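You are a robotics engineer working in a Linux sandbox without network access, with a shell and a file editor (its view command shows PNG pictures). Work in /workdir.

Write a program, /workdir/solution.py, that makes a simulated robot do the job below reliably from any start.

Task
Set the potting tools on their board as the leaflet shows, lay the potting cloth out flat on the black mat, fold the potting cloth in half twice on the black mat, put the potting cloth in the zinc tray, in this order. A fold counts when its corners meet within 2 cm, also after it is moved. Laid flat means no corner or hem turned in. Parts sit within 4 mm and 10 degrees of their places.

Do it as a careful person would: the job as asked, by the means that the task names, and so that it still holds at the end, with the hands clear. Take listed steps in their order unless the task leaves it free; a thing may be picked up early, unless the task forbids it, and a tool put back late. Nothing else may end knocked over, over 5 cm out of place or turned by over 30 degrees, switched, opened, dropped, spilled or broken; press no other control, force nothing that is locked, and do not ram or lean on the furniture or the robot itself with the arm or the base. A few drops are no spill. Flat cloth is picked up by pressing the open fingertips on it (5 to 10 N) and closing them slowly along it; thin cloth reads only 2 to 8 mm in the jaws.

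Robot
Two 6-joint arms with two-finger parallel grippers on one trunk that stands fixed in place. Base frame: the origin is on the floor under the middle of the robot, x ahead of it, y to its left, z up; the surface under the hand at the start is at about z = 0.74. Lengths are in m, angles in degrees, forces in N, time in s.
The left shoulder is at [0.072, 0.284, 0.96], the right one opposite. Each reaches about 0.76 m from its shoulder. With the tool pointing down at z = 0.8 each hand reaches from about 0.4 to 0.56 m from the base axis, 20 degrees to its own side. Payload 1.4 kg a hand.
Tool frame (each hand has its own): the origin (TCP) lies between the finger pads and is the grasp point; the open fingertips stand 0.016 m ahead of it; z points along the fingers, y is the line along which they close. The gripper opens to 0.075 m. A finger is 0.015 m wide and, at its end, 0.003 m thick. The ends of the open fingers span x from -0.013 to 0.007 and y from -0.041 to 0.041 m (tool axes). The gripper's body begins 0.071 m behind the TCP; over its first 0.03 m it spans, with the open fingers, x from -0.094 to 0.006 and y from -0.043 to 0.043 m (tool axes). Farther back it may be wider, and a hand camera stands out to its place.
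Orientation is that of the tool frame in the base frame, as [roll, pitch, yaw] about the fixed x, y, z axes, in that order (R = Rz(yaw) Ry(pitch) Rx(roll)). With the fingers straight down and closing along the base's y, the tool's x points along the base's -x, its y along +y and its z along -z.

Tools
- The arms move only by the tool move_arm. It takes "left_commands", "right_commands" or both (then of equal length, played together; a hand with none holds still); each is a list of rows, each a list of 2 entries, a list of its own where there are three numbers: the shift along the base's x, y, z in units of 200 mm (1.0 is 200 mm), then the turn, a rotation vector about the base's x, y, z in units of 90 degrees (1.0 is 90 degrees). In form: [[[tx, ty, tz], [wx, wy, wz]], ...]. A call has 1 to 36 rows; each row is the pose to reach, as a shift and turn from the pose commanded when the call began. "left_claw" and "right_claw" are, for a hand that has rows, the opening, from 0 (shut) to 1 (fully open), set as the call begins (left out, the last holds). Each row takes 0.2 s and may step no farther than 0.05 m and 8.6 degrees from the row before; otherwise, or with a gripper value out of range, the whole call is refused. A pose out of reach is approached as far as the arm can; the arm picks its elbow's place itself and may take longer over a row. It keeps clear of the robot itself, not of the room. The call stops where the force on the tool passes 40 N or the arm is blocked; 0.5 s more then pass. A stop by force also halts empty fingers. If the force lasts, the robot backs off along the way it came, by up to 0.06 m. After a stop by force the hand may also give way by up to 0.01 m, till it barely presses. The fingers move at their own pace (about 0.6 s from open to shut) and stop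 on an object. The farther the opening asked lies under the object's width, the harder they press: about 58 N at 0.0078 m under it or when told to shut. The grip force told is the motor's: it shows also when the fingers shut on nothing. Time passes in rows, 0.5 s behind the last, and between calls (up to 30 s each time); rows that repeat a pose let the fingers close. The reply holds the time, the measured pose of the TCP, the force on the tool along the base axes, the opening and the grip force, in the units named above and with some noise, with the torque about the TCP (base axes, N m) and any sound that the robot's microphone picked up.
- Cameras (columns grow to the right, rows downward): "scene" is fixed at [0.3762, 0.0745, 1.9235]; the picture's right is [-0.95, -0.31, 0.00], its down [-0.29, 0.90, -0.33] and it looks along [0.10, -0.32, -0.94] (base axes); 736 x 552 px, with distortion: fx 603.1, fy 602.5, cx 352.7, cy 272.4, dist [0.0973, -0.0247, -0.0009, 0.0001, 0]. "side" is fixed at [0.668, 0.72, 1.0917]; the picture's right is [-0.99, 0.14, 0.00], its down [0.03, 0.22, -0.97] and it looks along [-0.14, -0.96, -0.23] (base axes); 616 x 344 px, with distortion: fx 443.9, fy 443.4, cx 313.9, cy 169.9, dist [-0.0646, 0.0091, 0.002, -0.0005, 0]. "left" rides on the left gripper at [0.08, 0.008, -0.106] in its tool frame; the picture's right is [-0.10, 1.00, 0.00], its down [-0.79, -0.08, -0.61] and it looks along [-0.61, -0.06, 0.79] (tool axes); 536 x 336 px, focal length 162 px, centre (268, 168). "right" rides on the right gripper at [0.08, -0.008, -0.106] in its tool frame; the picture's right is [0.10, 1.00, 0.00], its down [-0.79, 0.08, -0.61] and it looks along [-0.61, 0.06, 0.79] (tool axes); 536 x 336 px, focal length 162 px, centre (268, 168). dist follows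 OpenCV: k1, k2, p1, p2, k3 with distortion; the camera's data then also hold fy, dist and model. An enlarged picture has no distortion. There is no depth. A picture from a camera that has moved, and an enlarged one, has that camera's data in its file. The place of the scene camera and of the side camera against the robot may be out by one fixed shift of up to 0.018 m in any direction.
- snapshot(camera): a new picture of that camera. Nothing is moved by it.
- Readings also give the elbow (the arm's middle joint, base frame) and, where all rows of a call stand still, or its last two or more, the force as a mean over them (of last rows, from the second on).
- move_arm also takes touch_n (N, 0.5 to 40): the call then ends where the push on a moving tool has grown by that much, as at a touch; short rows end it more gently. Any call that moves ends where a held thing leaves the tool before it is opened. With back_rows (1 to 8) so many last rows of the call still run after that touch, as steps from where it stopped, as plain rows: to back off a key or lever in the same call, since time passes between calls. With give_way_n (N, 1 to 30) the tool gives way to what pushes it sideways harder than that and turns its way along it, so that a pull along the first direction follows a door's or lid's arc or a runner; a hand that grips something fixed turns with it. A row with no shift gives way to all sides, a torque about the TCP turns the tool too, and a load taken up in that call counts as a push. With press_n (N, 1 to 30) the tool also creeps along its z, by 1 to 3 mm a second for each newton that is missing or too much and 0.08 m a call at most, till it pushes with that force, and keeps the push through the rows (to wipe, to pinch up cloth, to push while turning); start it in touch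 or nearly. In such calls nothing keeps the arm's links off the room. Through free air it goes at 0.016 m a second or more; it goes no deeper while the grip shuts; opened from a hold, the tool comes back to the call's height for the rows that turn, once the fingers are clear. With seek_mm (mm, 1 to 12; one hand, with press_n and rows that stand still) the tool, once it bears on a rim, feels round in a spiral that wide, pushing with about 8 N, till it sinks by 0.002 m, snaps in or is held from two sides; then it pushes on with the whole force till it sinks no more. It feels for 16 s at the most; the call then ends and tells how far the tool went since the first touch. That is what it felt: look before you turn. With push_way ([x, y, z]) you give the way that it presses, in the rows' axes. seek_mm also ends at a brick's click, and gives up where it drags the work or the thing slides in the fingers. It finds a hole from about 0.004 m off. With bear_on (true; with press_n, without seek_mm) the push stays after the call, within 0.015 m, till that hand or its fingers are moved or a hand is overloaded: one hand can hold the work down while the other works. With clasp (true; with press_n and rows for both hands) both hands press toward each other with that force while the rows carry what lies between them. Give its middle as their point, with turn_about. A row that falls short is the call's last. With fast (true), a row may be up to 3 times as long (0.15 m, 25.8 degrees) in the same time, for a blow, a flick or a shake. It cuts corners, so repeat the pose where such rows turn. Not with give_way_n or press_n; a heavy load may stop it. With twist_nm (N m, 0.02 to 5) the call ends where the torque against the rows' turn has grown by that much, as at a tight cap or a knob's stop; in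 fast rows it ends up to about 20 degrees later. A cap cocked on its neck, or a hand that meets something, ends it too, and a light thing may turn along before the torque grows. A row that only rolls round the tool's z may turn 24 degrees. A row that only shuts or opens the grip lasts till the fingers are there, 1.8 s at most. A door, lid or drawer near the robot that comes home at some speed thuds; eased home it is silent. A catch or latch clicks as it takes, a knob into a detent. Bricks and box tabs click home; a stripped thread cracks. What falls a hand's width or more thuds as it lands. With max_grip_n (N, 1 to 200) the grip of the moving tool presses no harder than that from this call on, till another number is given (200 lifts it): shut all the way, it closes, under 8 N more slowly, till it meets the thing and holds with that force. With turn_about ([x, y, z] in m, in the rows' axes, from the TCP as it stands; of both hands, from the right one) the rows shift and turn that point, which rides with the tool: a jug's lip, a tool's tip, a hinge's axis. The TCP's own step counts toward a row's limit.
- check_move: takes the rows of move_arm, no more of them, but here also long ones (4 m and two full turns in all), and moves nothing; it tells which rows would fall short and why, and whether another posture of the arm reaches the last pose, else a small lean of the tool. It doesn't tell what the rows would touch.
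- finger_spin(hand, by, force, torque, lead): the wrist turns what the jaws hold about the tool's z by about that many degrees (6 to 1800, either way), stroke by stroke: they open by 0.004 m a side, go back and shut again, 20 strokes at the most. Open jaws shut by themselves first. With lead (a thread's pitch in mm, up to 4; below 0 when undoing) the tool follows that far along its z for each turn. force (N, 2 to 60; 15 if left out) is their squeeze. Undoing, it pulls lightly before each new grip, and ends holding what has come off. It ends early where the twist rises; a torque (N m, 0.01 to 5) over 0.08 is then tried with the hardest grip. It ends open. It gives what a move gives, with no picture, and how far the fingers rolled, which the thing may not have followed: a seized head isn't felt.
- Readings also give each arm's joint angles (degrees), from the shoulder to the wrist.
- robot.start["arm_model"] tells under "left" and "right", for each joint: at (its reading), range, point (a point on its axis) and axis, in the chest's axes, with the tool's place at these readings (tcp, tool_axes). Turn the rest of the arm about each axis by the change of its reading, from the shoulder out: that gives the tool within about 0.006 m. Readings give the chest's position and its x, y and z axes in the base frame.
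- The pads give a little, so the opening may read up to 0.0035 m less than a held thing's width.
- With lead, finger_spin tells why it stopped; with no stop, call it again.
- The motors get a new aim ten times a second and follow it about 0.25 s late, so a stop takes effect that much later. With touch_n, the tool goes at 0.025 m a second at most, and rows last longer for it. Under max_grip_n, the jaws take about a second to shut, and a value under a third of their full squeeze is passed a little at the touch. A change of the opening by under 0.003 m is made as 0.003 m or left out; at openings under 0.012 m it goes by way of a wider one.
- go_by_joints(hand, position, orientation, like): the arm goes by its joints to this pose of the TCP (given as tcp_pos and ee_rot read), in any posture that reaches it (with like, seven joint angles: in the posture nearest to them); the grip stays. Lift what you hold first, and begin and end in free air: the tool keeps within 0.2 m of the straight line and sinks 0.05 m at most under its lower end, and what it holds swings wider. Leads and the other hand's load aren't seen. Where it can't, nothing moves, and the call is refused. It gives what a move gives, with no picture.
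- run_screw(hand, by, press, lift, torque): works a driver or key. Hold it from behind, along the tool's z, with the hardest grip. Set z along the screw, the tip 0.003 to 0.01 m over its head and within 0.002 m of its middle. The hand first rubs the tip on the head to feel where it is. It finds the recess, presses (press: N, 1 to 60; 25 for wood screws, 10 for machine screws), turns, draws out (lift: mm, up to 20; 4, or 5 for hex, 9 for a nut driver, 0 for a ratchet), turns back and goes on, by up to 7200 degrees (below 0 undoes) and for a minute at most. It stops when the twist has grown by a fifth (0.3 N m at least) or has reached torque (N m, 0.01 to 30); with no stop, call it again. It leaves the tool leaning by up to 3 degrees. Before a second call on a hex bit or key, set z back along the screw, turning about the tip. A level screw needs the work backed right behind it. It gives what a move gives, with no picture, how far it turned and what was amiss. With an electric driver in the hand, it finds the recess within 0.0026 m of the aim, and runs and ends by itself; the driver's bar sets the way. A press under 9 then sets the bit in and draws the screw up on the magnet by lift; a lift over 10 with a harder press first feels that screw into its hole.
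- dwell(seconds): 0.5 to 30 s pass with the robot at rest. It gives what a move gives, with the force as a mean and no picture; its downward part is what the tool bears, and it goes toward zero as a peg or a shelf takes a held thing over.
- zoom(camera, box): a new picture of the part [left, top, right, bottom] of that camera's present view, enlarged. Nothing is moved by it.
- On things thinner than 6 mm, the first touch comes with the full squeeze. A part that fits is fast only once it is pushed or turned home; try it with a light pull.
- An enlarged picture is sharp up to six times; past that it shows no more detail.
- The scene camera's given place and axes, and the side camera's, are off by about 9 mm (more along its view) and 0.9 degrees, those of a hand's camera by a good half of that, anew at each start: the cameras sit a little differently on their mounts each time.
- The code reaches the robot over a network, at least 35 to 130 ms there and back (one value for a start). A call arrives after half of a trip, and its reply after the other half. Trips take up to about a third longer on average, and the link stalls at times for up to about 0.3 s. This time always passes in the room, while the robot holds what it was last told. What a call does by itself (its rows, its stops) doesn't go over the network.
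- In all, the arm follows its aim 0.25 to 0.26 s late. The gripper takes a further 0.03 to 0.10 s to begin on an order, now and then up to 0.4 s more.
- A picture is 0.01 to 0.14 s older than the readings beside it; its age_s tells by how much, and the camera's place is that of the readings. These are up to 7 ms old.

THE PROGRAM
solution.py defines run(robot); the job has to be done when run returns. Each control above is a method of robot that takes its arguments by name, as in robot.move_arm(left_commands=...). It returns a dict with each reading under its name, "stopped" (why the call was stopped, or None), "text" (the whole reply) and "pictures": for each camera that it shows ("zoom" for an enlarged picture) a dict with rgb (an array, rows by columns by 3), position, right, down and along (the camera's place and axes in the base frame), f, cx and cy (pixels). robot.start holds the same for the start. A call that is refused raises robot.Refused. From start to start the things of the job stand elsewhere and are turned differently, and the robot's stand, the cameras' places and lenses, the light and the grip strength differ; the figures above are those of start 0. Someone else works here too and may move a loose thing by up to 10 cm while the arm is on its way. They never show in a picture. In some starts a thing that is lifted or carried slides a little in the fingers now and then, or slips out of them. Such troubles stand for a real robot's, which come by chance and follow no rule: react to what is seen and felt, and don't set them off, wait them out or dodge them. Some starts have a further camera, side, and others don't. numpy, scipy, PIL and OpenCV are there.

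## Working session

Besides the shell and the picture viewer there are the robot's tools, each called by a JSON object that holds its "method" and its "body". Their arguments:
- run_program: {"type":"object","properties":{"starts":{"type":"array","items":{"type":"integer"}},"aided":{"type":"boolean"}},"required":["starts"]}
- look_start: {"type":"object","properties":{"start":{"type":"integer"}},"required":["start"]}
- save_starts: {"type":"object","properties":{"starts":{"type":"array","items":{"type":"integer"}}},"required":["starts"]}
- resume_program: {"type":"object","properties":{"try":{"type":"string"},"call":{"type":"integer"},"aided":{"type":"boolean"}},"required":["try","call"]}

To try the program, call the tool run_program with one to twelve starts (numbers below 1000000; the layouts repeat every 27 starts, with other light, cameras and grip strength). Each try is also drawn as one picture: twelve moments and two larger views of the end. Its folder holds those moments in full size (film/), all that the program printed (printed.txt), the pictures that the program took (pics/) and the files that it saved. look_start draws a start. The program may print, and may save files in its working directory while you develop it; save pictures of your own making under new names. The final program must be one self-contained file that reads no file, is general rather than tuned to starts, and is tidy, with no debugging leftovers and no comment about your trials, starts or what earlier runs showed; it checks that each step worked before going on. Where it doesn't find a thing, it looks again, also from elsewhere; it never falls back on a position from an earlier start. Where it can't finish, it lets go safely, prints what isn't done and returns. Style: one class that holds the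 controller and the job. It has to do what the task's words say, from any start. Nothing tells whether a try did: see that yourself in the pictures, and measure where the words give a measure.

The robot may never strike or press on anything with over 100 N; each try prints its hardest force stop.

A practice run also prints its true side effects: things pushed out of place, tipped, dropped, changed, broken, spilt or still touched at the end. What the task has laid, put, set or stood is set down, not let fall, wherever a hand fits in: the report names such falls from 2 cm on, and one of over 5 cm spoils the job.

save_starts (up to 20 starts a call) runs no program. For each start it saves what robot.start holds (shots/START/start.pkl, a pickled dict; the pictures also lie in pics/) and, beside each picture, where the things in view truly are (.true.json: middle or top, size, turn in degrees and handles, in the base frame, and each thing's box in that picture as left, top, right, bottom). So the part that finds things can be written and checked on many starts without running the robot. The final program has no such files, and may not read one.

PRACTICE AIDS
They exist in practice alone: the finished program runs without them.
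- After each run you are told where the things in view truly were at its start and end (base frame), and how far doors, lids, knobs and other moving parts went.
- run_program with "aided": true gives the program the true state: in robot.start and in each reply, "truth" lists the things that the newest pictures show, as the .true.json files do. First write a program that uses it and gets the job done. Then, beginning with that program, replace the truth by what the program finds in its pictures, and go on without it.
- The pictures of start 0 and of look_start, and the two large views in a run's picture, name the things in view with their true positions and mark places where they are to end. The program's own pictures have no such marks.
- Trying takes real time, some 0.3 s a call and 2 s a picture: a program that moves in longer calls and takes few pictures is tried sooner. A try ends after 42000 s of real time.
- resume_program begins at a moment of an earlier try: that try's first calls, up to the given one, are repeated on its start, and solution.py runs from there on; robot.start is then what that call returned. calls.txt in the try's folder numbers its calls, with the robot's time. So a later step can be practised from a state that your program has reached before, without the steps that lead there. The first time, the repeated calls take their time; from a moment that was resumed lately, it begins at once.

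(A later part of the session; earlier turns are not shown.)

View /workdir/runs/098_start224/film.png

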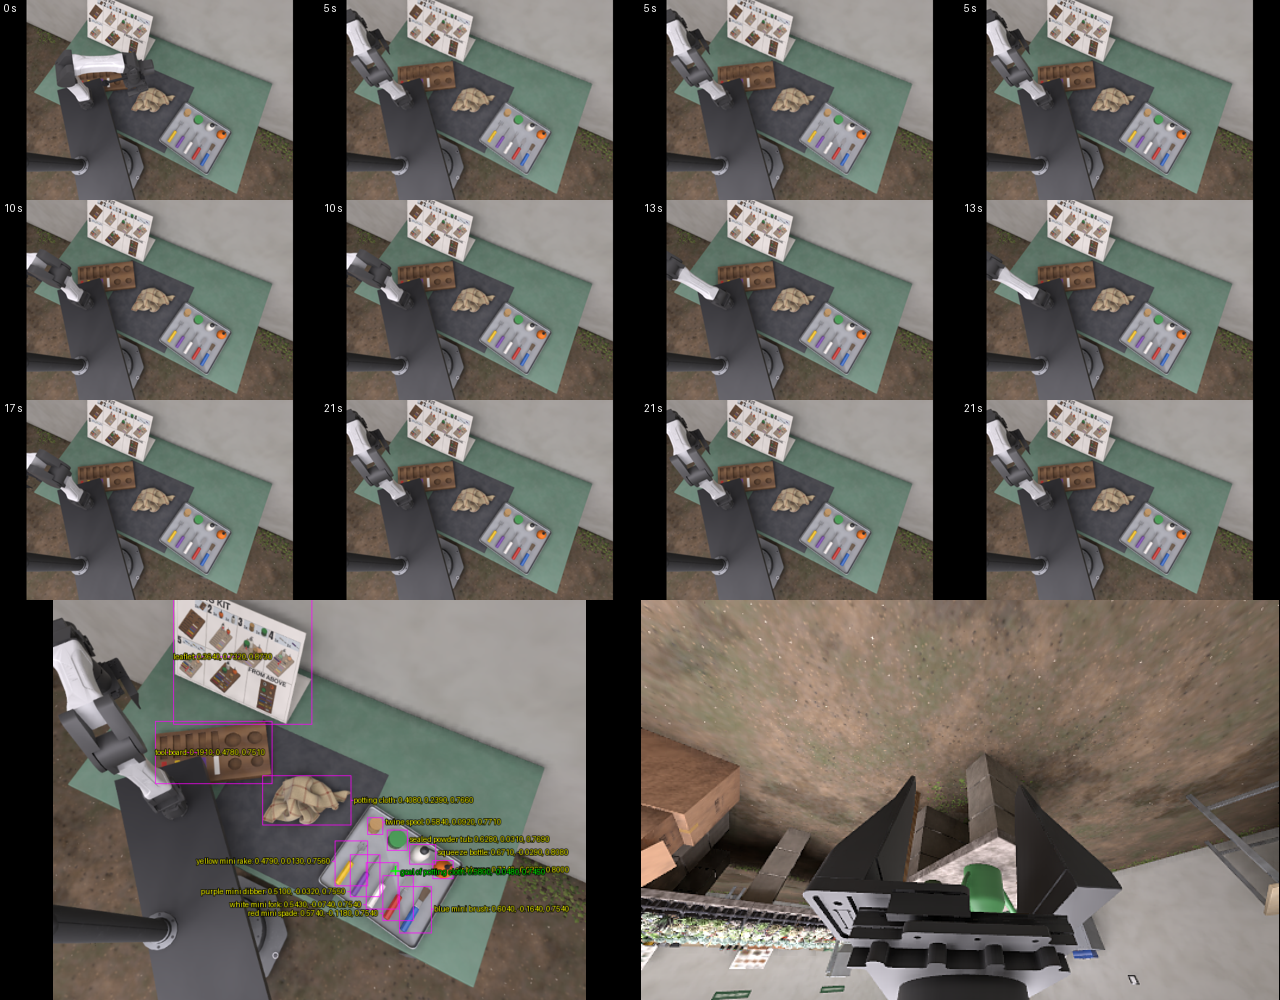

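```bash
cd /workdir; grep -h "    def survey" -A32 src/*.py; grep -h "    def picture" -A16 src/*.py;  grep -h "    def robot_mask" -A22 src/*.py; sed -n 1,128p src/b_vision.py; cat dev.py
```

```text
    def survey(self, cam, least):
        """Finds mat, board and tray in a scene picture and fits the camera's pose to them; tells whether this share of their edges showed."""
        mat, board, hidden = find_mat(cam)[0], find_board(cam)[0], cam.covered.astype(np.uint8)
        if board is None:
            return False
        overlaid = hidden.copy()
        for T, half in ((board, BOARD_HALF), (find_tray(cam)[0], TRAY_HALF)):
            paint_hull(overlaid, cam, apply(T, box_corners([0, 0, 0], [*half + 0.005, 0.01])))

        def views(v):
            c, b = moved_camera(cam, nudged(cam.T, v)), slid(board, v[9:])
            return [(c, slid(mat, v[6:9]), MAT_EDGES, overlaid), (c, b, lambda: board_edges(c, b), hidden)]

        fit = fit_outlines(views, [0.015] * 3 + [0.012] * 3 + [0.02, 0.02, 0.05] * 2, (8, 5, 3, 2))
        log('survey %.2f %d' % (fit.share, fit.good))  # DEV
        if fit.share > least:
            self.scene_pose, self.mat, self.board = nudged(cam.T, fit.v), slid(mat, fit.v[6:9]), slid(board, fit.v[9:])
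            self.tray = find_tray(moved_camera(cam, self.scene_pose))[0]
        return self.tray is not None

    def sight_landmarks(self, hand, cam, reaches):
        """Fits the pose of a hand's camera to the mat and the board."""
        T = true_pose(hand, self.errors[hand], cam.angles, cam.sense) @ true_mount(hand, self.errors[hand])

        def views(v):
            c = moved_camera(cam, nudged(T, v))
            return [(c, self.mat, MAT_EDGES, None), (c, self.board, lambda: board_edges(c, self.board), None)]

        fit = fit_outlines(views, np.repeat([0.06, 0.02], 3), reaches)
        return NS(hand=hand, angles=cam.angles, sense=cam.sense, covariance=fit.covariance, from_mat=inverse(self.mat) @ nudged(T, fit.v))

    def calibration_poses(self, hand, count):
        """Well spread postures, high over the table, from which the hand camera sees the mat's edges."""
    def picture(self, name, box=None):
        """A developed picture with the camera at its best known pose and the robot blanked out."""
        if box is None:
            cam = camera_of(self.robot.snapshot(camera=name)["pictures"][name])
            if self.gains.get(name) is None:
                self.gains[name] = colour_gain(cam.rgb)
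        else:
            cam = camera_of(self.robot.zoom(camera=name, box=[int(round(b)) for b in box])["pictures"]["zoom"])
        if name in HANDS:
            cam.angles, cam.sense = solve_arm(name, cam.T @ inverse(MOUNT[name]))[0], self.sense[name].copy()
            cam.T = true_pose(name, self.errors[name], cam.angles, cam.sense) @ true_mount(name, self.errors[name])
        elif self.scene_pose is not None:
            cam.T = self.scene_pose
        gain = self.gains[name]
        return cover(develop(cam, np.ones(3) if gain is None else gain), self.robot_mask(cam, name))

    def pixels_of(self, name, points):
    def robot_mask(self, cam, name):
        mask = np.zeros(cam.rgb.shape[:2], np.uint8)
        paint_hull(mask, cam, box_corners(*PLATFORM))
        for hand in HANDS:
            T = cam.T @ inverse(true_mount(hand, self.errors[hand])) if hand == name else self.where(hand)
            for block in hand_blocks(self.gap(hand)):
                paint_hull(mask, cam, apply(T, block))
            if hand != name:
                joints = np.vstack([SHOULDER[hand] - 0.08 * UP, arm_joints(hand, self.motor_angles(hand))])
                for a, b in zip(joints, joints[1:]):
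                    paint_hull(mask, cam, np.vstack([box_corners(a, 0.035), box_corners(b, 0.035)]))
        return cv2.dilate(mask, np.ones((5, 5), np.uint8))

    def survey(self, cam, least):
        """Finds mat, board and tray in a scene picture and fits the camera's pose to them; tells whether this share of their edges showed."""
        mat, board, hidden = find_mat(cam)[0], find_board(cam)[0], cam.covered.astype(np.uint8)
        if board is None:
            return False
        overlaid = hidden.copy()
        for T, half in ((board, BOARD_HALF), (find_tray(cam)[0], TRAY_HALF)):
            paint_hull(overlaid, cam, apply(T, box_corners([0, 0, 0], [*half + 0.005, 0.01])))

        def views(v):


# ---------------------------------------------------------------- colours and outlines

TABLE_GREEN = np.array([105.0, 128.0, 110.0])
# Ranges of log(red / green), log(blue / green) and log(green), with the softness of the first two.
COLOURS = {
    "table": ((-0.32, -0.09), (-0.30, -0.04), (3.6, 9.0), 0.06),
    "mat": ((-0.05, 0.13), (-0.06, 0.16), (3.3, 4.72), 0.05),
    "zinc": ((-0.04, 0.12), (-0.08, 0.12), (4.55, 9.0), 0.05),
    "white": ((-0.07, 0.14), (-0.15, 0.10), (5.05, 9.0), 0.05),
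    "pale": ((-0.10, 0.18), (-0.22, 0.12), (4.6, 9.0), 0.06),
    "grey": ((-0.10, 0.18), (-0.22, 0.14), (3.7, 9.0), 0.06),
    "wood": ((0.17, 0.48), (-0.45, -0.09), (3.6, 5.15), 0.06),
    "red": ((0.65, 2.2), (-0.42, 0.20), (2.6, 5.1), 0.15),
    "orange": ((0.40, 1.3), (-2.2, -0.55), (3.0, 9.0), 0.15),
    "yellow": ((-0.10, 0.36), (-2.5, -0.55), (3.6, 9.0), 0.12),
    "green": ((-2.0, -0.33), (-1.6, -0.28), (2.8, 9.0), 0.1),
    "blue": ((-1.4, -0.1), (0.2, 1.1), (3.2, 9.0), 0.12),
    "purple": ((0.13, 0.9), (0.3, 1.4), (3.0, 9.0), 0.1),
    "tan": ((0.11, 0.42), (-0.75, -0.24), (3.0, 9.0), 0.06),
    "black": ((-0.18, 0.25), (-0.25, 0.25), (0.0, 4.3), 0.1),
    # Tan and yellow as they look in a glare.
    "cream": ((0.03, 0.42), (-0.42, -0.16), (5.2, 9.0), 0.05),
    "lemon": ((-0.14, 0.08), (-0.8, -0.2), (5.25, 9.0), 0.05),
}


def colour_gain(rgb):
    """Per-channel gain that brings the table's green to its usual value, or None where too little table shows."""
    f = np.maximum(cv2.blur(rgb.astype(np.float32), (3, 3)), 1)
    red, green, blue = f.transpose(2, 0, 1)
    greenness, warmth = green ** 2 / (red * blue), np.log(red / blue)
    table = (np.abs(greenness / np.percentile(greenness, 30) - 1.6) < 0.34) & (np.abs(warmth - np.median(warmth)) < 0.55) & (green > 50)
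    return TABLE_GREEN / np.median(f[table], 0) if table.mean() > 0.01 else None


def develop(cam, gain):
    """Adds the balanced picture and its logarithmic colour coordinates to a camera."""
    raw = cv2.GaussianBlur(cam.rgb.astype(np.float32), (0, 0), 0.6)
    whitened = raw * np.maximum(0.95 * gain / gain.mean(), 1)
    burnt = np.clip((whitened.max(2, keepdims=True) - 235) / 20, 0, 1) * (whitened.min(2, keepdims=True) > 225)
    cam.image = (raw * gain * (1 - burnt) + whitened * gain.mean() * burnt).astype(np.float32)
    logs = np.log(cam.image + 8)
    cam.tones = np.dstack([logs[..., 0] - logs[..., 1], logs[..., 2] - logs[..., 1], logs[..., 1]])
    cam.maps = {}
    return cam


def likeness(cam, colour):
    """How much each pixel has this colour (0 to 1); several colours may be joined by '+'."""
    if colour not in cam.maps:
        if "+" in colour:
            cam.maps[colour] = np.max([likeness(cam, c) for c in colour.split("+")], 0)
        else:
            *ranges, soft = COLOURS[colour]
            inside = [np.minimum(cam.tones[..., i] - low, high - cam.tones[..., i]) / s
                      for i, ((low, high), s) in enumerate(zip(ranges, (soft, soft, 0.25)))]
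            cam.maps[colour] = np.clip(np.min(inside, 0) + 0.5, 0, 1).astype(np.float32)
    return cam.maps[colour]


def box_outline(middle, half, step, corner=0.0015):
    """Points on a level rectangle's sides with their outward normals."""
    points, normals = [], []
    for axis, sign in itertools.product((0, 1), (1, -1)):
        reach = half[1 - axis] - corner
        along = np.linspace(-reach, reach, max(2, int(2 * reach / step) + 1))
        p, n = np.zeros((len(along), 3)), np.zeros((len(along), 3))
        p[:, axis], p[:, 1 - axis], n[:, axis] = sign * half[axis], along, sign
        points.append(p + [middle[0], middle[1], 0])
        normals.append(n)
    return np.concatenate(points), np.concatenate(normals)


def box_grid(middle, half, step, z=0.0):
    xs, ys = (np.linspace(m - h, m + h, max(1, round(2 * h / step) + 1)) if h else [m] for m, h in zip(middle, half))
    return lift_to(np.array(list(itertools.product(xs, ys))), z)


def edge(points, normals, inside, outside=None, tangents=None):
    """A stretch of outline in a thing's own frame, with the colours on its two sides."""
    tangents = np.cross(UP, normals) if tangents is None else tangents
    return NS(points=points, normals=normals, tangents=tangents, inside=inside, outside=outside)


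def stands_out(inside, outside, inner, outer):
    """How well an outline shows, by its colour's likeness and by the picture's values on its two sides."""
    step = np.linalg.norm((inner - outer) / (inner + outer + 60), axis=-1)
    return inside * (1 - 0.4 * outside) * 1.2 * step / (step + 0.025)


def trace(cam, T, edges, reach, hidden=None):
    """Looks for each outline point within reach pixels across the outline; gives model points, pixels and normals."""
    found, tried = [], 0
    offsets = np.arange(-reach - 3, reach + 3.01, 0.5)
    for e in edges:
        P = apply(T, e.points)
        u = project(cam, P)
        usable = in_view(cam, u, 3) & ((P - cam.T[:3, 3]) @ cam.T[:3, 2] > 0.02)
        if hidden is not None:
            usable &= sample(hidden, u[None])[0] == 0
        if not usable.any():
            continue
        P, u = P[usable], u[usable]
        tried += len(P)
        t = project(cam, P + 5e-4 * e.tangents[usable] @ T[:3, :3].T) - u
        m = np.stack([t[:, 1], -t[:, 0]], 1) / (np.linalg.norm(t, axis=1, keepdims=True) + 1e-9)
        m *= np.where(((project(cam, P + 5e-4 * e.normals[usable] @ T[:3, :3].T) - u) * m).sum(1) < 0, -1, 1)[:, None]
        line = u[:, None] + offsets[None, :, None] * m[:, None]

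        def sides(colour):
            mean = ndimage.uniform_filter1d(sample(likeness(cam, colour), line), 4, axis=1)
            return mean[:, 2:-9], mean[:, 10:-1]

        profile = sample(cam.image, line)
        before, after = sides(e.inside)
        if e.outside:
            score = np.minimum(before - after, sides(e.outside)[1] * 1.3)
        else:
            score = stands_out(before, after, profile[:, 2:-9], profile[:, 9:-2])
        score = score * in_view(cam, line[:, 6:-5]) * (1 - 0.25 * np.abs(offsets[6:-5]) / (reach + 3))
        slope = np.linalg.norm(profile[:, 2:] - profile[:, :-2], axis=2)
        rows = np.arange(len(P))[:, None]
        near = np.clip(score.argmax(1)[:, None] + 5 + np.arange(-4, 5), 1, slope.shape[1] - 2)
        peak = near[rows[:, 0], (slope[rows, near] * np.hanning(15)[3:-3]).argmax(1)]
        a, b, c = slope[rows, peak[:, None] + [-1, 0, 1]].T
        offset = offsets[peak + 1] + 0.5 * np.clip(0.5 * (a - c) / np.minimum(a - 2 * b + c, -1e-6), -1, 1)
import json,glob,sys,os,pickle
from PIL import Image
_src=''.join(open(f).read() for f in sorted(glob.glob('/workdir/src/[a-y]_*.py')));open('/workdir/tmp/_all.py','w').write(_src);exec(compile(_src,'/workdir/tmp/_all.py','exec'))
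from tr import *
from tools_m import montage
np.set_printoptions(precision=4,suppress=True,linewidth=160)
def load(png):
    d=json.load(open(png[:-4]+'.json')); d['rgb']=np.array(Image.open(png).convert('RGB')); return camera_of(d)
def save(name,im): Image.fromarray(np.asarray(im).astype(np.uint8)).save(name)
def ortho(cam,T,x0,x1,y0,y1,res):
    xs=np.arange(x0,x1,res)+res/2; ys=np.arange(y1,y0,-res)-res/2
    X,Y=np.meshgrid(xs,ys); return sample(cam.rgb,project(cam,apply(T,np.stack([X,Y,0*X],-1))))

def last(n=1):
    d=sorted(glob.glob('/workdir/runs/*'));k=sorted(set(os.path.basename(x)[:3] for x in d))[-n]
    return [x for x in d if os.path.basename(x).startswith(k)]
def cam_from(d,gain=None):
    c=NS(**d);develop(c,colour_gain(c.rgb) if gain is None else gain)
    return cover(c,d['covered']) if 'covered' in d else c
def dots(im,px,col=(0,255,255),r=0):
    for u in np.reshape(px,(-1,2)): cv2.circle(im,tuple(np.clip(np.round(u),-9999,9999).astype(int).tolist()),r,col,-1)
def draw_view(rgb,v,truth=None,text=True):
    im=np.ascontiguousarray(rgb[::-1]);H=im.shape[0]
    def px(p): q=(np.asarray(p)[:2]-v.origin)/PLAN_STEP;return int(q[0]),int(H-1-q[1])
    for c in v.corners:
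        col=(0,255,0) if c.own>.5 else (255,128,0) if c.own>.1 else (0,128,255)
        for s in c.sides: cv2.line(im,px(c.tip),px(c.tip+.03*s),col,1)
        if text: cv2.putText(im,'%.1f s%.2f %d%d a%d'%(c.own,c.stripes,*c.insets,np.degrees(c.angle)),px(c.tip+[-.05,.006]),0,.42,col if c.own>.1 else (120,220,255),1)
    if truth is not None:
        for k,p in enumerate(truth): cv2.circle(im,px(p),3,(255,0,255),-1)
    return im

def on_plane(cam, pixels, z):
    d = rays(cam, pixels)
    return cam.T[:3, 3] + d * ((z - cam.T[2, 3]) / d[..., 2])[..., None]



def rays(cam, pixels):
    seen = (np.asarray(pixels, float) - cam.c) / cam.f
    n = seen
    if cam.dist.any():
        for _ in range(8):
            n = n + seen - distortion(cam, n)
    return lift_to(n, 1.0) @ cam.T[:3, :3].T
```

View /workdir/runs/098_start226/film.png

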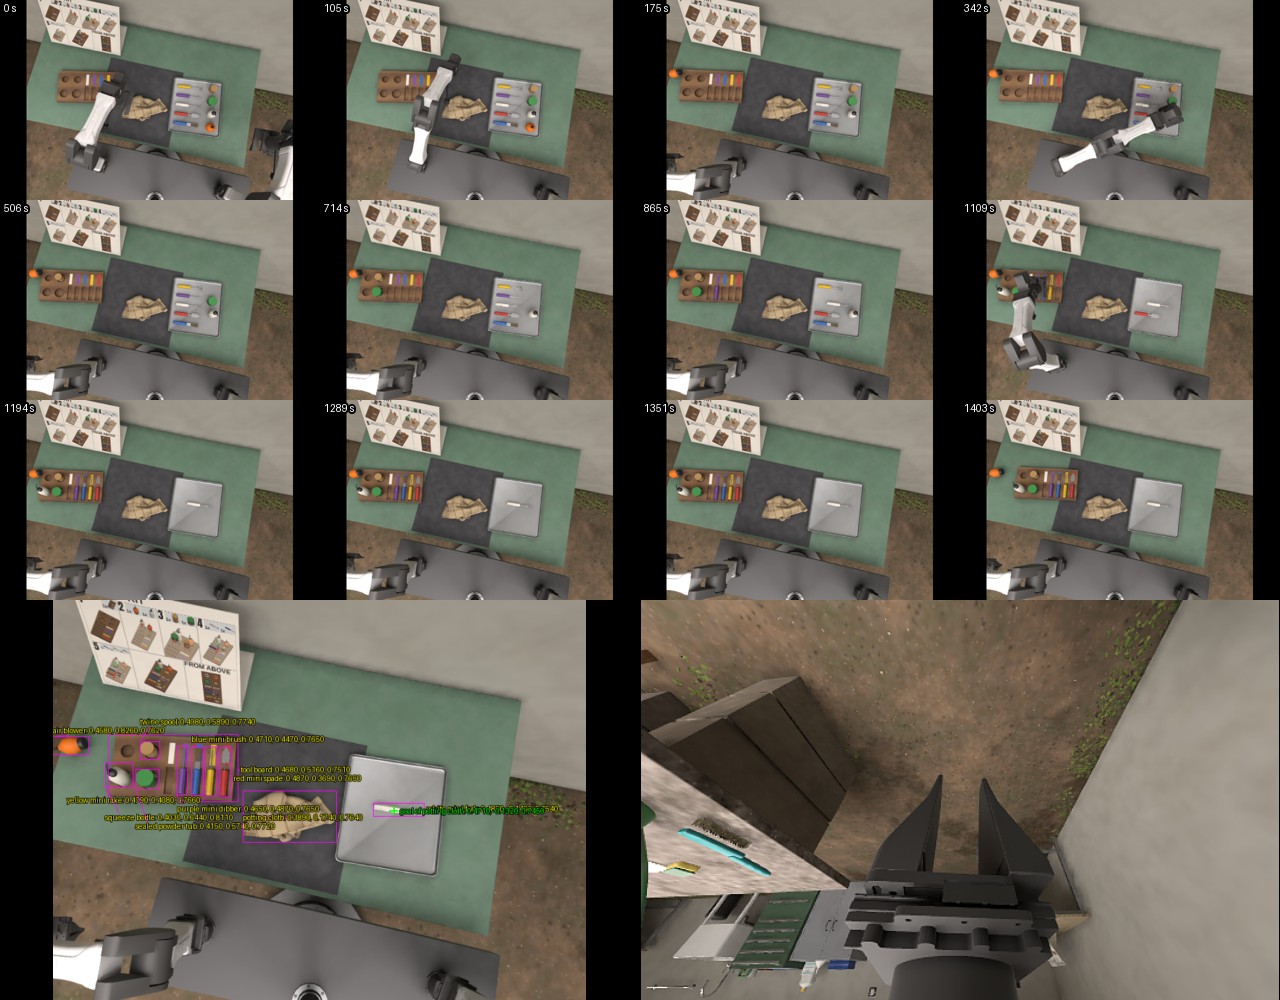

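```bash
cd /workdir; cat > t179.py <<'E'
exec(open('dev.py').read())
log=print
d='runs/098_start224'
G=colour_gain(load(d+'/pics/000_scene.png').rgb)
ims=[]
for n in ('005','009'):
    c=load(d+'/pics/%s_scene.png'%n);m=np.zeros(c.rgb.shape[:2],np.uint8);paint_hull(m,c,box_corners(*PLATFORM));m=cv2.dilate(m,np.ones((5,5),np.uint8));cover(develop(c,G),m)
    mat,s=find_mat(c);b,sb=find_board(c);print(mat[:3,3],s,b is not None and (b[:3,3],np.degrees(heading(b[:,0]))),sb)
    B=flat_pose(.191,.478,BOARD_Z,np.radians(-102));print('true',best_match(c,BOARD_PATTERN,B[None],.02,.1))
    j=PottingJob.__new__(PottingJob);j.tray=None;print(j.survey(c,.4))
    print([len(places_of_colour(c, colour, BOARD_Z, 0.01, "wood" * (colour == "white"))) for colour in TAGS])
    im=c.rgb.copy();im[m>0]=im[m>0]//2+np.array([60,0,0],np.uint8)
    dots(im,project(c,places_of_colour(c,'white',BOARD_Z,.01,'wood')),(0,255,0))
    if b is not None: dots(im,project(c,apply(b,box_outline((0,0),BOARD_HALF,.01)[0])))
    print(sample(c.tones,project(c,apply(best_match(c,BOARD_PATTERN,B[None],.02,.1)[0],box_grid((TAG_X,.01),(.024,0),.016)))[None]))
    ims.append(cv2.resize(im[130:330,110:410],None,fx=3,fy=3,interpolation=cv2.INTER_NEAREST))
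save('tmp/m.png',np.vstack(ims))
E
python t179.py; grep -h "^def cover" -A8 src/*.py; awk '$2>95 && $2<200' runs/098_start226/calls.txt | tr '\n' ';'; ls runs/098_start226/pics | grep png | sed -n 1,70p | tr '\n' ' '
```

```text
[0.3487 0.2437 0.742 ] 2.472214321605861 (array([0.16  , 0.4816, 0.7608]), np.float64(-102.9866192926053)) 0.9104243218898773
true (array([[-0.1957,  0.9807,  0.    ,  0.196 ],
       [-0.9807, -0.1957,  0.    ,  0.4755],
       [ 0.    ,  0.    ,  1.    ,  0.7608],
       [ 0.    ,  0.    ,  0.    ,  1.    ]]), 0.6663451790809631)
survey 0.95 253
True
[20, 15, 14, 19, 16]
[[[ 0.261  -0.2602  4.6574]
  [ 0.3427 -0.3276  3.9826]
  [ 0.3176 -0.2771  4.0117]
  [ 0.2935 -0.2612  4.3464]]]
[0.3487 0.2437 0.742 ] 2.47454112687592 (array([0.161 , 0.4826, 0.7608]), np.float64(-102.9866192926053)) 0.9335310645401478
true (array([[-0.1957,  0.9807,  0.    ,  0.196 ],
       [-0.9807, -0.1957,  0.    ,  0.4755],
       [ 0.    ,  0.    ,  1.    ,  0.7608],
       [ 0.    ,  0.    ,  0.    ,  1.    ]]), 0.6654301583766937)
survey 0.97 257
True
[20, 15, 14, 17, 16]
[[[ 0.2706 -0.2612  4.6979]
  [ 0.3281 -0.3401  4.002 ]
  [ 0.3114 -0.2842  4.0746]
  [ 0.3005 -0.2702  4.3991]]]
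def cover(cam, mask):
    """Blanks every colour where the mask is set."""
    cam.covered = mask > 0
    cam.tones[cam.covered] = (5.0, 5.0, 0.0)
    cam.maps = {}
    return cam


def shown(cam, points):
45 98.0 s snapshot;46 98.3 s zoom;47 99.6 s zoom;48 105.0 s move_arm;49 105.1 s snapshot;50 107.0 s move_arm;51 108.0 s move_arm;52 109.0 s move_arm;53 110.0 s move_arm;54 111.0 s move_arm;55 112.0 s move_arm;56 113.0 s move_arm;57 114.0 s move_arm;58 115.2 s move_arm;59 116.3 s move_arm;60 117.3 s move_arm;61 118.1 s go_by_joints;62 119.7 s move_arm;63 123.5 s move_arm;64 123.6 s snapshot;65 124.2 s snapshot;66 124.6 s zoom;67 125.3 s zoom;68 132.0 s move_arm;69 134.5 s move_arm;70 136.1 s move_arm;71 136.2 s zoom;72 137.5 s move_arm;73 138.5 s move_arm;74 139.5 s move_arm;75 141.1 s move_arm;76 142.1 s move_arm;77 143.1 s move_arm;78 145.5 s move_arm;79 147.3 s move_arm;80 153.5 s move_arm;81 156.3 s move_arm;82 156.4 s zoom;83 156.8 s snapshot;84 158.1 s move_arm;85 159.1 s move_arm;86 160.1 s move_arm;87 161.3 s move_arm;88 162.4 s move_arm;89 163.4 s move_arm;90 165.0 s move_arm;91 166.4 s move_arm;92 168.1 s move_arm;93 169.7 s move_arm;94 169.8 s snapshot;95 170.0 s zoom;96 171.2 s move_arm;97 174.9 s move_arm;98 175.0 s snapshot;99 175.4 s zoom;100 175.7 s zoom;101 175.9 s zoom;102 176.2 s zoom;103 176.3 s zoom;104 176.6 s zoom;105 176.7 s zoom;106 176.8 s zoom;107 177.0 s zoom;108 177.2 s zoom;109 177.3 s zoom;110 177.5 s zoom;111 177.8 s zoom;112 185.9 s move_arm;113 187.2 s move_arm;114 188.7 s move_arm;115 188.8 s zoom;116 190.1 s move_arm;117 191.1 s move_arm;118 192.1 s move_arm;119 193.7 s move_arm;120 194.7 s move_arm;121 195.7 s move_arm;122 196.6 s move_arm;123 198.3 s move_arm;000_left.png 000_right.png 000_scene.png 000_side.png 005_scene.png 008_left.png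 010_left.png 013_left.png 015_left.png 018_left.png 020_left.png 024_left.png 027_left.png 029_left.png 033_right.png 036_right.png 038_right.png 041_right.png 043_right.png 046_right.png 048_right.png 051_right.png 053_right.png 057_scene.png 058_zoom.png 059_zoom.png 062_scene.png 080_scene.png 081_scene.png 082_zoom.png 083_zoom.png 088_zoom.png 1000_zoom.png 1001_zoom.png 1005_zoom.png 1016_zoom.png 1017_left.png 1026_left.png 1027_zoom.png 102_zoom.png 1030_scene.png 1031_zoom.png 1032_zoom.png 1033_zoom.png 1034_zoom.png 1035_zoom.png 1036_zoom.png 1037_zoom.png 1038_zoom.png 1039_zoom.png 103_left.png 1040_zoom.png 1041_zoom.png 1042_zoom.png 1043_zoom.png 1044_zoom.png 1047_zoom.png 1049_zoom.png 1061_scene.png 1062_zoom.png 1063_zoom.png 1064_zoom.png 1065_zoom.png 1066_zoom.png 1067_zoom.png 1068_zoom.png 1069_zoom.png 1070_zoom.png 1071_zoom.png 1072_zoom.png 
```

View /workdir/tmp/m.png

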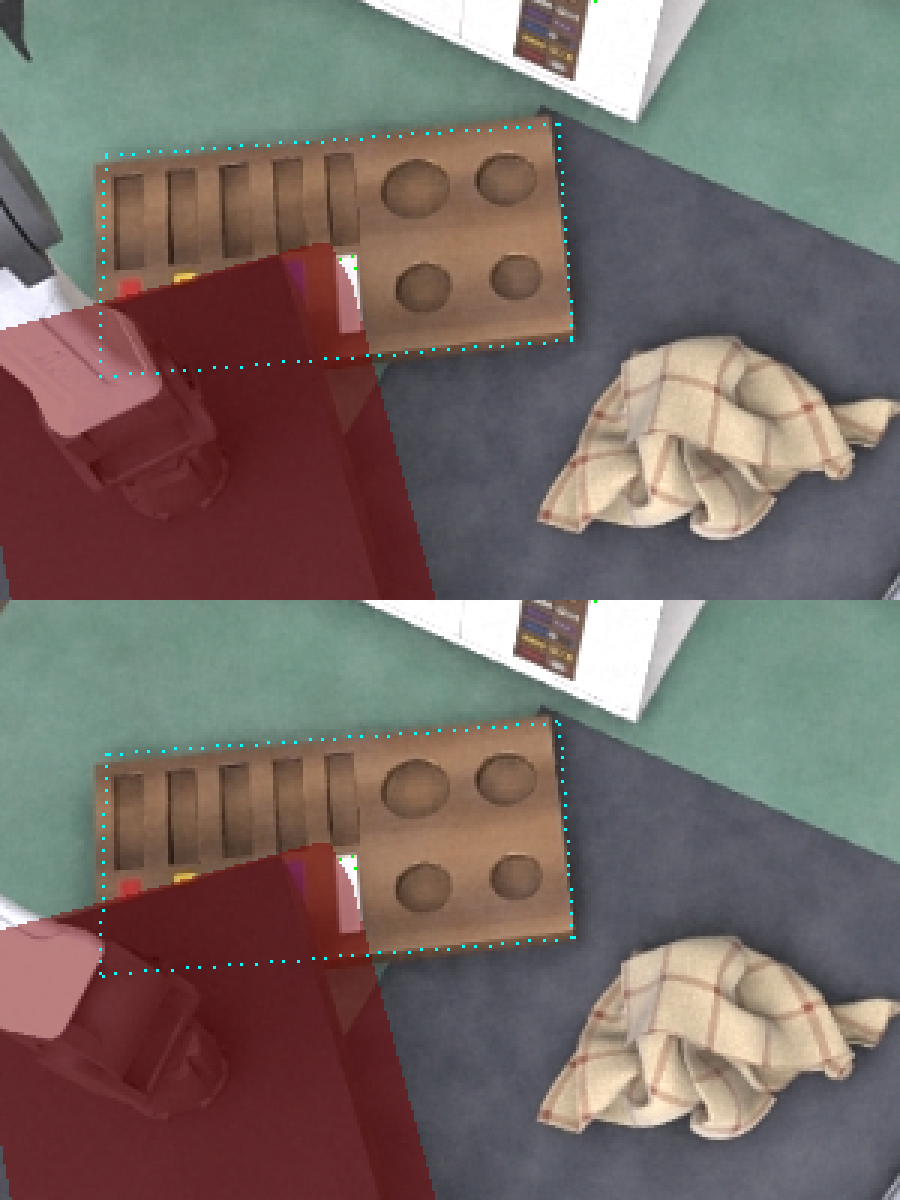

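```bash
cd /workdir; cat pm.py; ls runs/098_start226/pics | grep png | sort -n | sed -n 26,140p | sed 's/.png//' | tr '\n' ' '; python - <<'E'
from PIL import Image
import glob,os
fs=sorted(glob.glob('/workdir/runs/098_start226/pics/*.png'),key=lambda f:int(os.path.basename(f).split('_')[0]))
fs=[f for f in fs if 81<=int(os.path.basename(f).split('_')[0])<=125][:9]
W=Image.new('RGB',(1500,1140))
for i,f in enumerate(fs):
    im=Image.open(f);im.thumbnail((500,380));W.paste(im,(i%3*500,i//3*380));print(f)
W.save('/workdir/tmp/m.png')
E
```

```text
import sys,glob
from PIL import Image,ImageDraw
d,a,b,cols,w=sys.argv[1],*map(int,sys.argv[2:6])
fs=sorted([(int(f.split('/')[-1].split('_')[0]),f) for f in glob.glob(d+'/pics/*.png')]);fs=[x for x in fs if a<=x[0]<=b]
h=int(w*.8);im=Image.new('RGB',(w*cols,h*((len(fs)+cols-1)//cols)))
for i,(n,f) in enumerate(fs):
    p=Image.open(f).convert('RGB');p.thumbnail((w,h));ImageDraw.Draw(p).text((3,3),str(n),fill=(255,255,0));im.paste(p,(w*(i%cols),h*(i//cols)))
im.save('tmp/m.png');print(len(fs))
059_zoom 062_scene 080_scene 081_scene 082_zoom 083_zoom 088_zoom 102_zoom 103_left 115_left 116_zoom 120_scene 121_zoom 122_zoom 123_zoom 124_zoom 125_zoom 126_zoom 127_zoom 128_zoom 129_zoom 130_zoom 131_zoom 132_zoom 133_zoom 138_zoom 151_scene 152_zoom 153_zoom 154_zoom 155_zoom 156_zoom 157_zoom 158_zoom 159_zoom 160_zoom 161_zoom 162_zoom 163_zoom 164_zoom 167_left 168_zoom 172_scene 173_zoom 174_zoom 175_zoom 176_zoom 177_zoom 178_zoom 179_zoom 180_zoom 181_zoom 182_zoom 183_zoom 184_zoom 185_zoom 190_zoom 202_scene 203_zoom 204_zoom 205_zoom 206_zoom 207_zoom 208_zoom 209_zoom 210_zoom 211_zoom 212_zoom 213_zoom 214_zoom 215_zoom 218_left 219_zoom 223_scene 224_zoom 225_zoom 226_zoom 227_zoom 228_zoom 229_zoom 230_zoom 231_zoom 232_zoom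 233_zoom 234_zoom 235_zoom 236_zoom 241_zoom 253_scene 254_zoom 255_zoom 256_zoom 257_zoom 258_zoom 259_zoom 260_zoom 261_zoom 262_zoom 263_zoom 264_zoom 265_zoom 266_zoom 269_left 270_zoom 273_scene 274_zoom 275_zoom 276_zoom 277_zoom 278_zoom 279_zoom 280_zoom 281_zoom 282_zoom 283_zoom /workdir/runs/098_start226/pics/081_scene.png
/workdir/runs/098_start226/pics/082_zoom.png
/workdir/runs/098_start226/pics/083_zoom.png
/workdir/runs/098_start226/pics/088_zoom.png
/workdir/runs/098_start226/pics/102_zoom.png
/workdir/runs/098_start226/pics/103_left.png
/workdir/runs/098_start226/pics/115_left.png
/workdir/runs/098_start226/pics/116_zoom.png
/workdir/runs/098_start226/pics/120_scene.png
```

View /workdir/tmp/m.png

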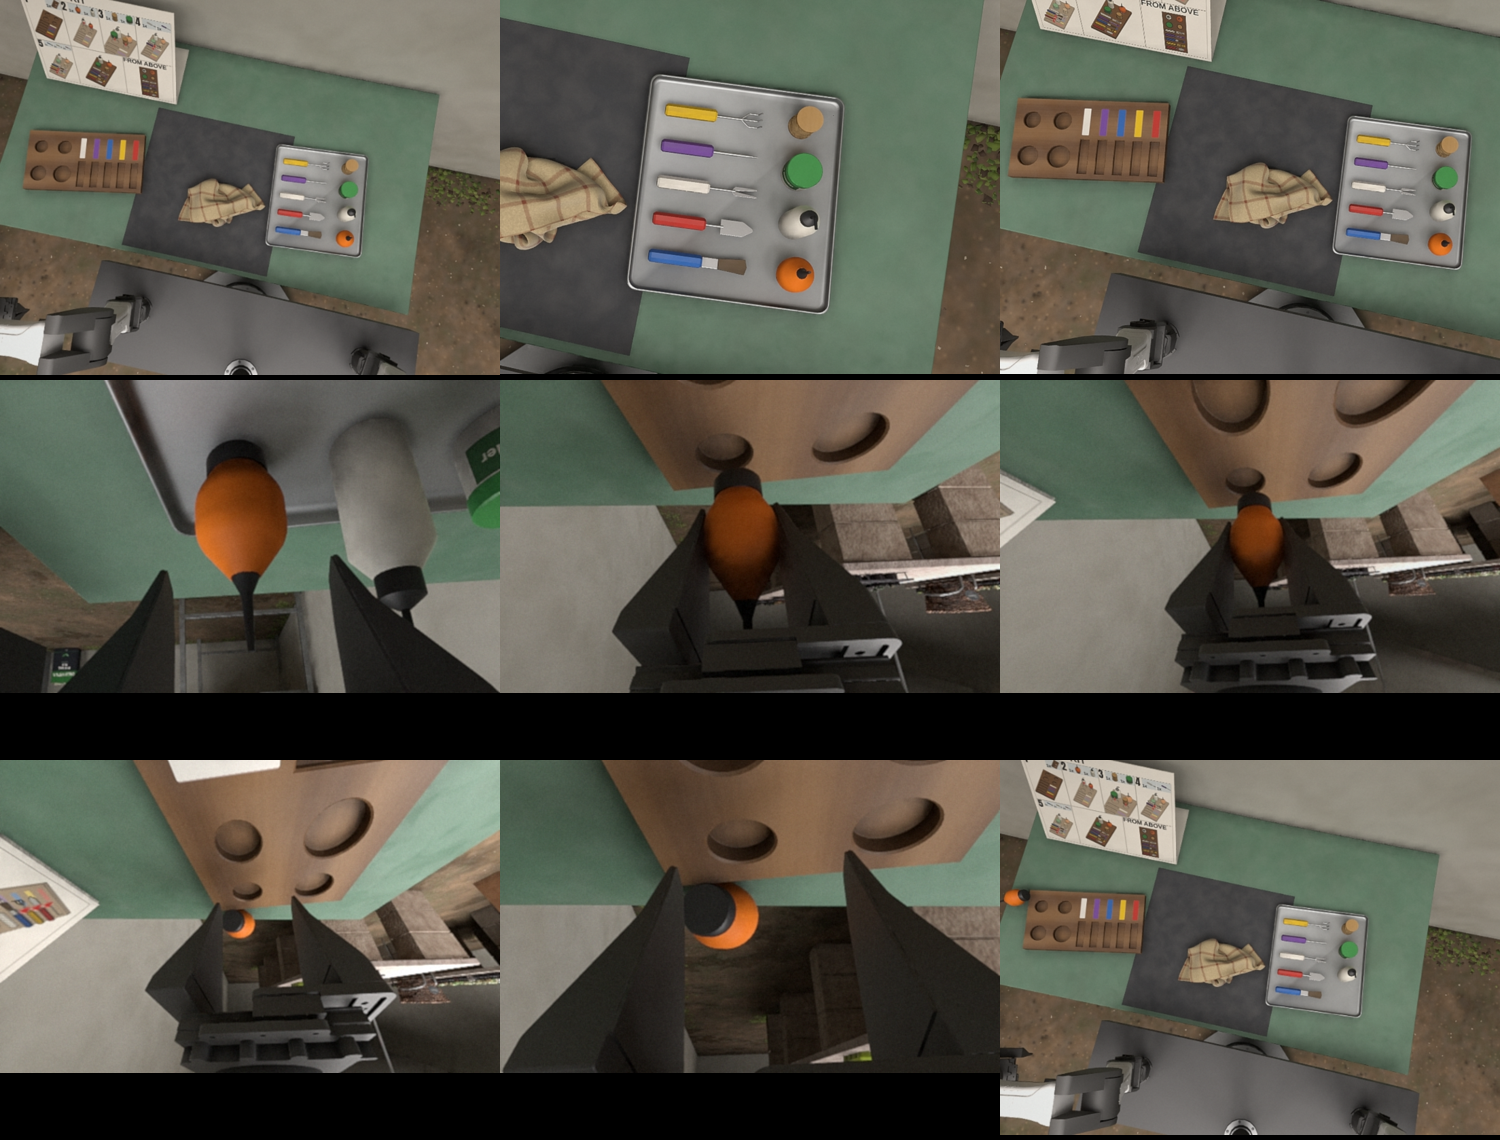

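```bash
cd /workdir; cat > solution.py <<'E'
import pickle
def run(robot):
    out={'start':robot.start}
    for c in ('left','scene'): out[c]=robot.snapshot(camera=c)
    out['z']=robot.zoom(camera='left',box=[200,100,340,240])
    r=out['scene'];print({k:r[k] for k in r if k.startswith('left')})
    pickle.dump(out,open('o.pkl','wb'))
E
cat > t180.py <<'E'
exec(open('t169.py').read().split("if __name__")[0])
d='runs/098_start226';G=colour_gain(load(d+'/pics/000_scene.png').rgb);print(G)
c=load(d+'/pics/081_scene.png');cover(develop(c,G),np.zeros(c.rgb.shape[:2]))
j=PottingJob.__new__(PottingJob);j.tray=None;j.survey(c,0.3)
z=load(d+'/pics/082_zoom.png');z.T=j.scene_pose;cover(develop(z,G),np.zeros(z.rgb.shape[:2]))
pl=apply(j.tray,box_grid((0,0),TRAY_HALF-.015,.004))
for it in KIT:
    f=seek_item(z,it,pl,j.tray);print(it.name,'%.2f'%f.quality,f.pose[:3,3])
E
python t180.py; python pm.py runs/098_start226 137 137 1 100; python - <<'E'
from PIL import Image,ImageDraw
import glob,os,json
fs=sorted(glob.glob('/workdir/runs/098_start226/pics/*.png'),key=lambda f:int(os.path.basename(f).split('_')[0]))
fs=[f for f in fs if int(os.path.basename(f).split('_')[0])>125 and json.load(open(f[:-4]+'.json'))['position'][2]<1.4 and 'zoom' in f];print(len(fs))
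fs=fs[:42]
W=Image.new('RGB',(1540,900))
for i,f in enumerate(fs):
    im=Image.open(f).convert('RGB');im.thumbnail((220,150));ImageDraw.Draw(im).text((3,3),os.path.basename(f)[:4],fill=(255,255,0));W.paste(im,(i%7*220,i//7*150))
W.save('/workdir/tmp/m.png')
E
```

```text
[1.121  1.1195 1.1633]
air blower 0.76 [ 0.3521 -0.2173  0.7905]
squeeze bottle 0.65 [ 0.4257 -0.2103  0.8055]
twine spool 0.96 [ 0.5731 -0.1974  0.7805]
powder tub 0.81 [ 0.4992 -0.2044  0.7805]
white fork 0.77 [ 0.449  -0.0421  0.7535]
purple dibber 0.77 [ 0.5021 -0.0371  0.7535]
blue brush 0.79 [ 0.3408 -0.053   0.7535]
yellow rake 0.73 [ 0.5559 -0.0324  0.7535]
red spade 0.79 [ 0.3946 -0.0481  0.7535]
65Traceback (most recent call last):
    fh = fp.fileno()
         ^^^^^^^^^
AttributeError: '_idat' object has no attribute 'fileno'

During handling of the above exception, another exception occurred:

Traceback (most recent call last):
  File "/workdir/pm.py", line 8, in <module>
    im.save('tmp/m.png');print(len(fs))
    ~~~~~~~^^^^^^^^^^^^^
ValueError: cannot write empty image
```

View /workdir/tmp/m.png

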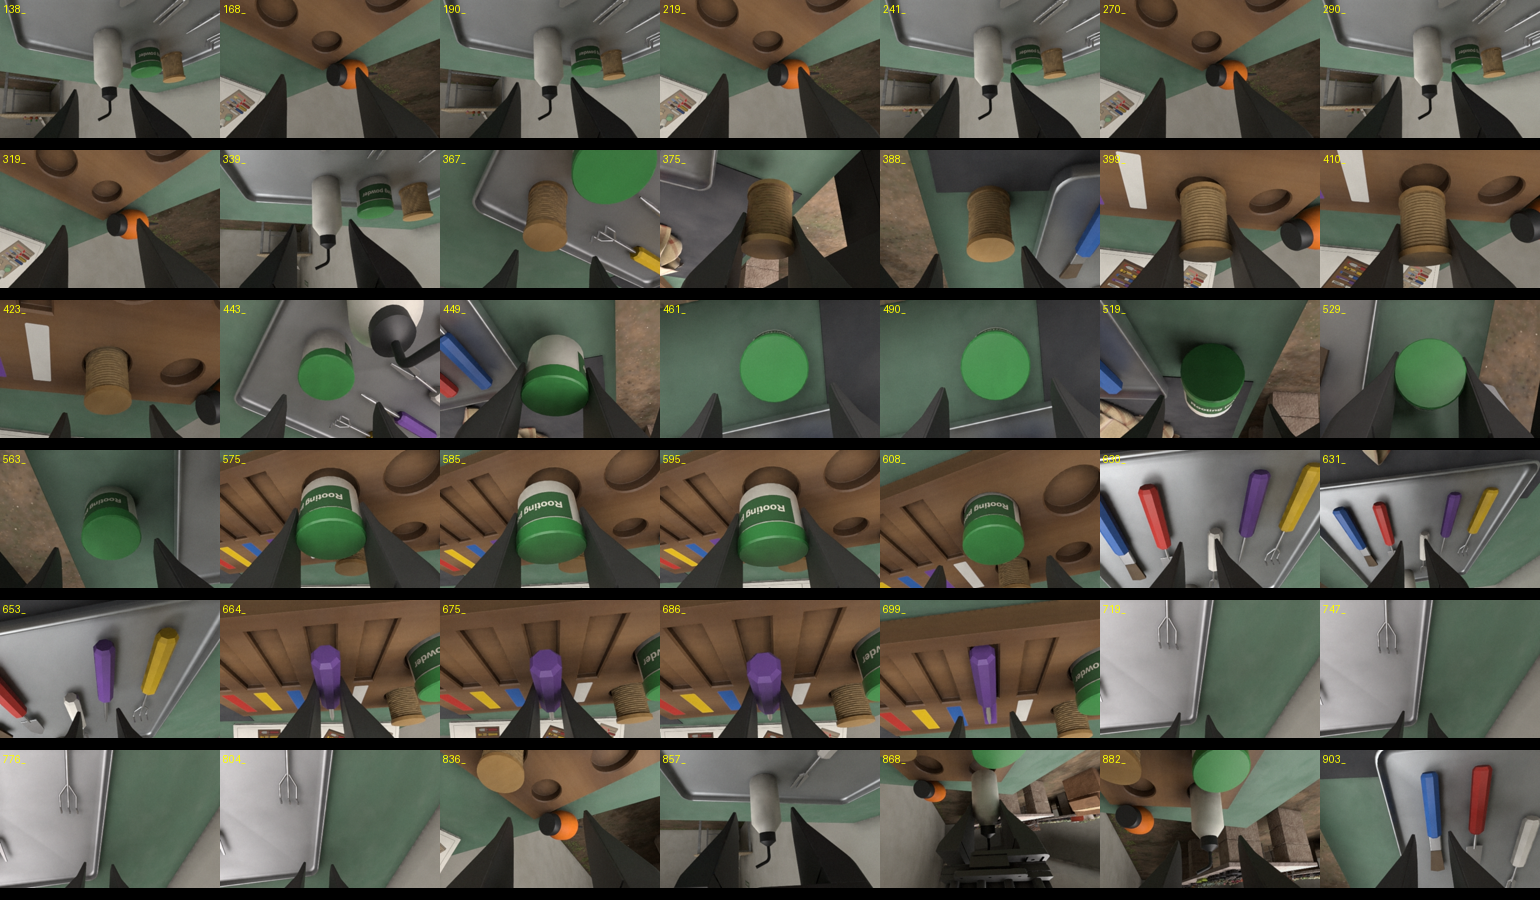

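{"method": "resume_program", "body": {"try": "098_start226", "call": 90, "aided": true}}

```text
start 226: the program ran to its end; ended at 165 s after 3 calls; force stops 0; side effects: kit blower is still touched; picture: runs/099_start226/film.png
truly, at the start (base frame, m): tool board middle [0.452, 0.5, 0.751], turned 11.0 degrees; red mini spade middle [0.416, -0.09, 0.754], turned -85.0 degrees; yellow mini rake middle [0.577, -0.075, 0.756], turned -85.0 degrees; blue mini brush middle [0.362, -0.092, 0.754], turned -85.0 degrees; purple mini dibber middle [0.523, -0.079, 0.755], turned -85.0 degrees; white mini fork middle [0.469, -0.086, 0.755], turned -85.0 degrees; squeeze bottle middle [0.443, -0.219, 0.807], turned -175.0 degrees; air blower middle [0.37, -0.225, 0.8], turned -175.0 degrees; sealed powder tub middle [0.517, -0.212, 0.768], turned -175.0 degrees; twine spool middle [0.591, -0.206, 0.77], turned -175.0 degrees; potting cloth middle [0.389, 0.174, 0.764], its own corners [[0.319, 0.276, 0.745], [0.376, 0.201, 0.743], [0.467, 0.073, 0.743], [0.32, 0.233, 0.773]], 20% lying open; kit tray top [0.473, -0.13, 0.745], turned -175.0 degrees; zinc tray middle [0.473, -0.13, 0.749], turned -175.0 degrees
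truly, at the end (base frame, m): tool board middle [0.435, 0.594, 0.751], turned 10.0 degrees; red mini spade middle [0.416, -0.09, 0.754], turned -85.0 degrees; yellow mini rake middle [0.577, -0.075, 0.756], turned -85.0 degrees; blue mini brush middle [0.362, -0.092, 0.754], turned -85.0 degrees; purple mini dibber middle [0.523, -0.079, 0.755], turned -85.0 degrees; white mini fork middle [0.469, -0.086, 0.755], turned -85.0 degrees; squeeze bottle middle [0.443, -0.22, 0.807], turned -172.0 degrees; air blower middle [0.45, 0.74, 0.813], turned 10.0 degrees; sealed powder tub middle [0.517, -0.212, 0.768], turned -175.0 degrees; twine spool middle [0.591, -0.206, 0.77], turned -175.0 degrees; potting cloth middle [0.389, 0.174, 0.764], its own corners [[0.319, 0.276, 0.745], [0.376, 0.201, 0.743], [0.467, 0.073, 0.743], [0.32, 0.233, 0.773]], 20% lying open; kit tray top [0.473, -0.13, 0.745], turned -175.0 degrees; leaflet middle [0.774, 0.583, 0.873], turned -89.0 degrees
{}
```

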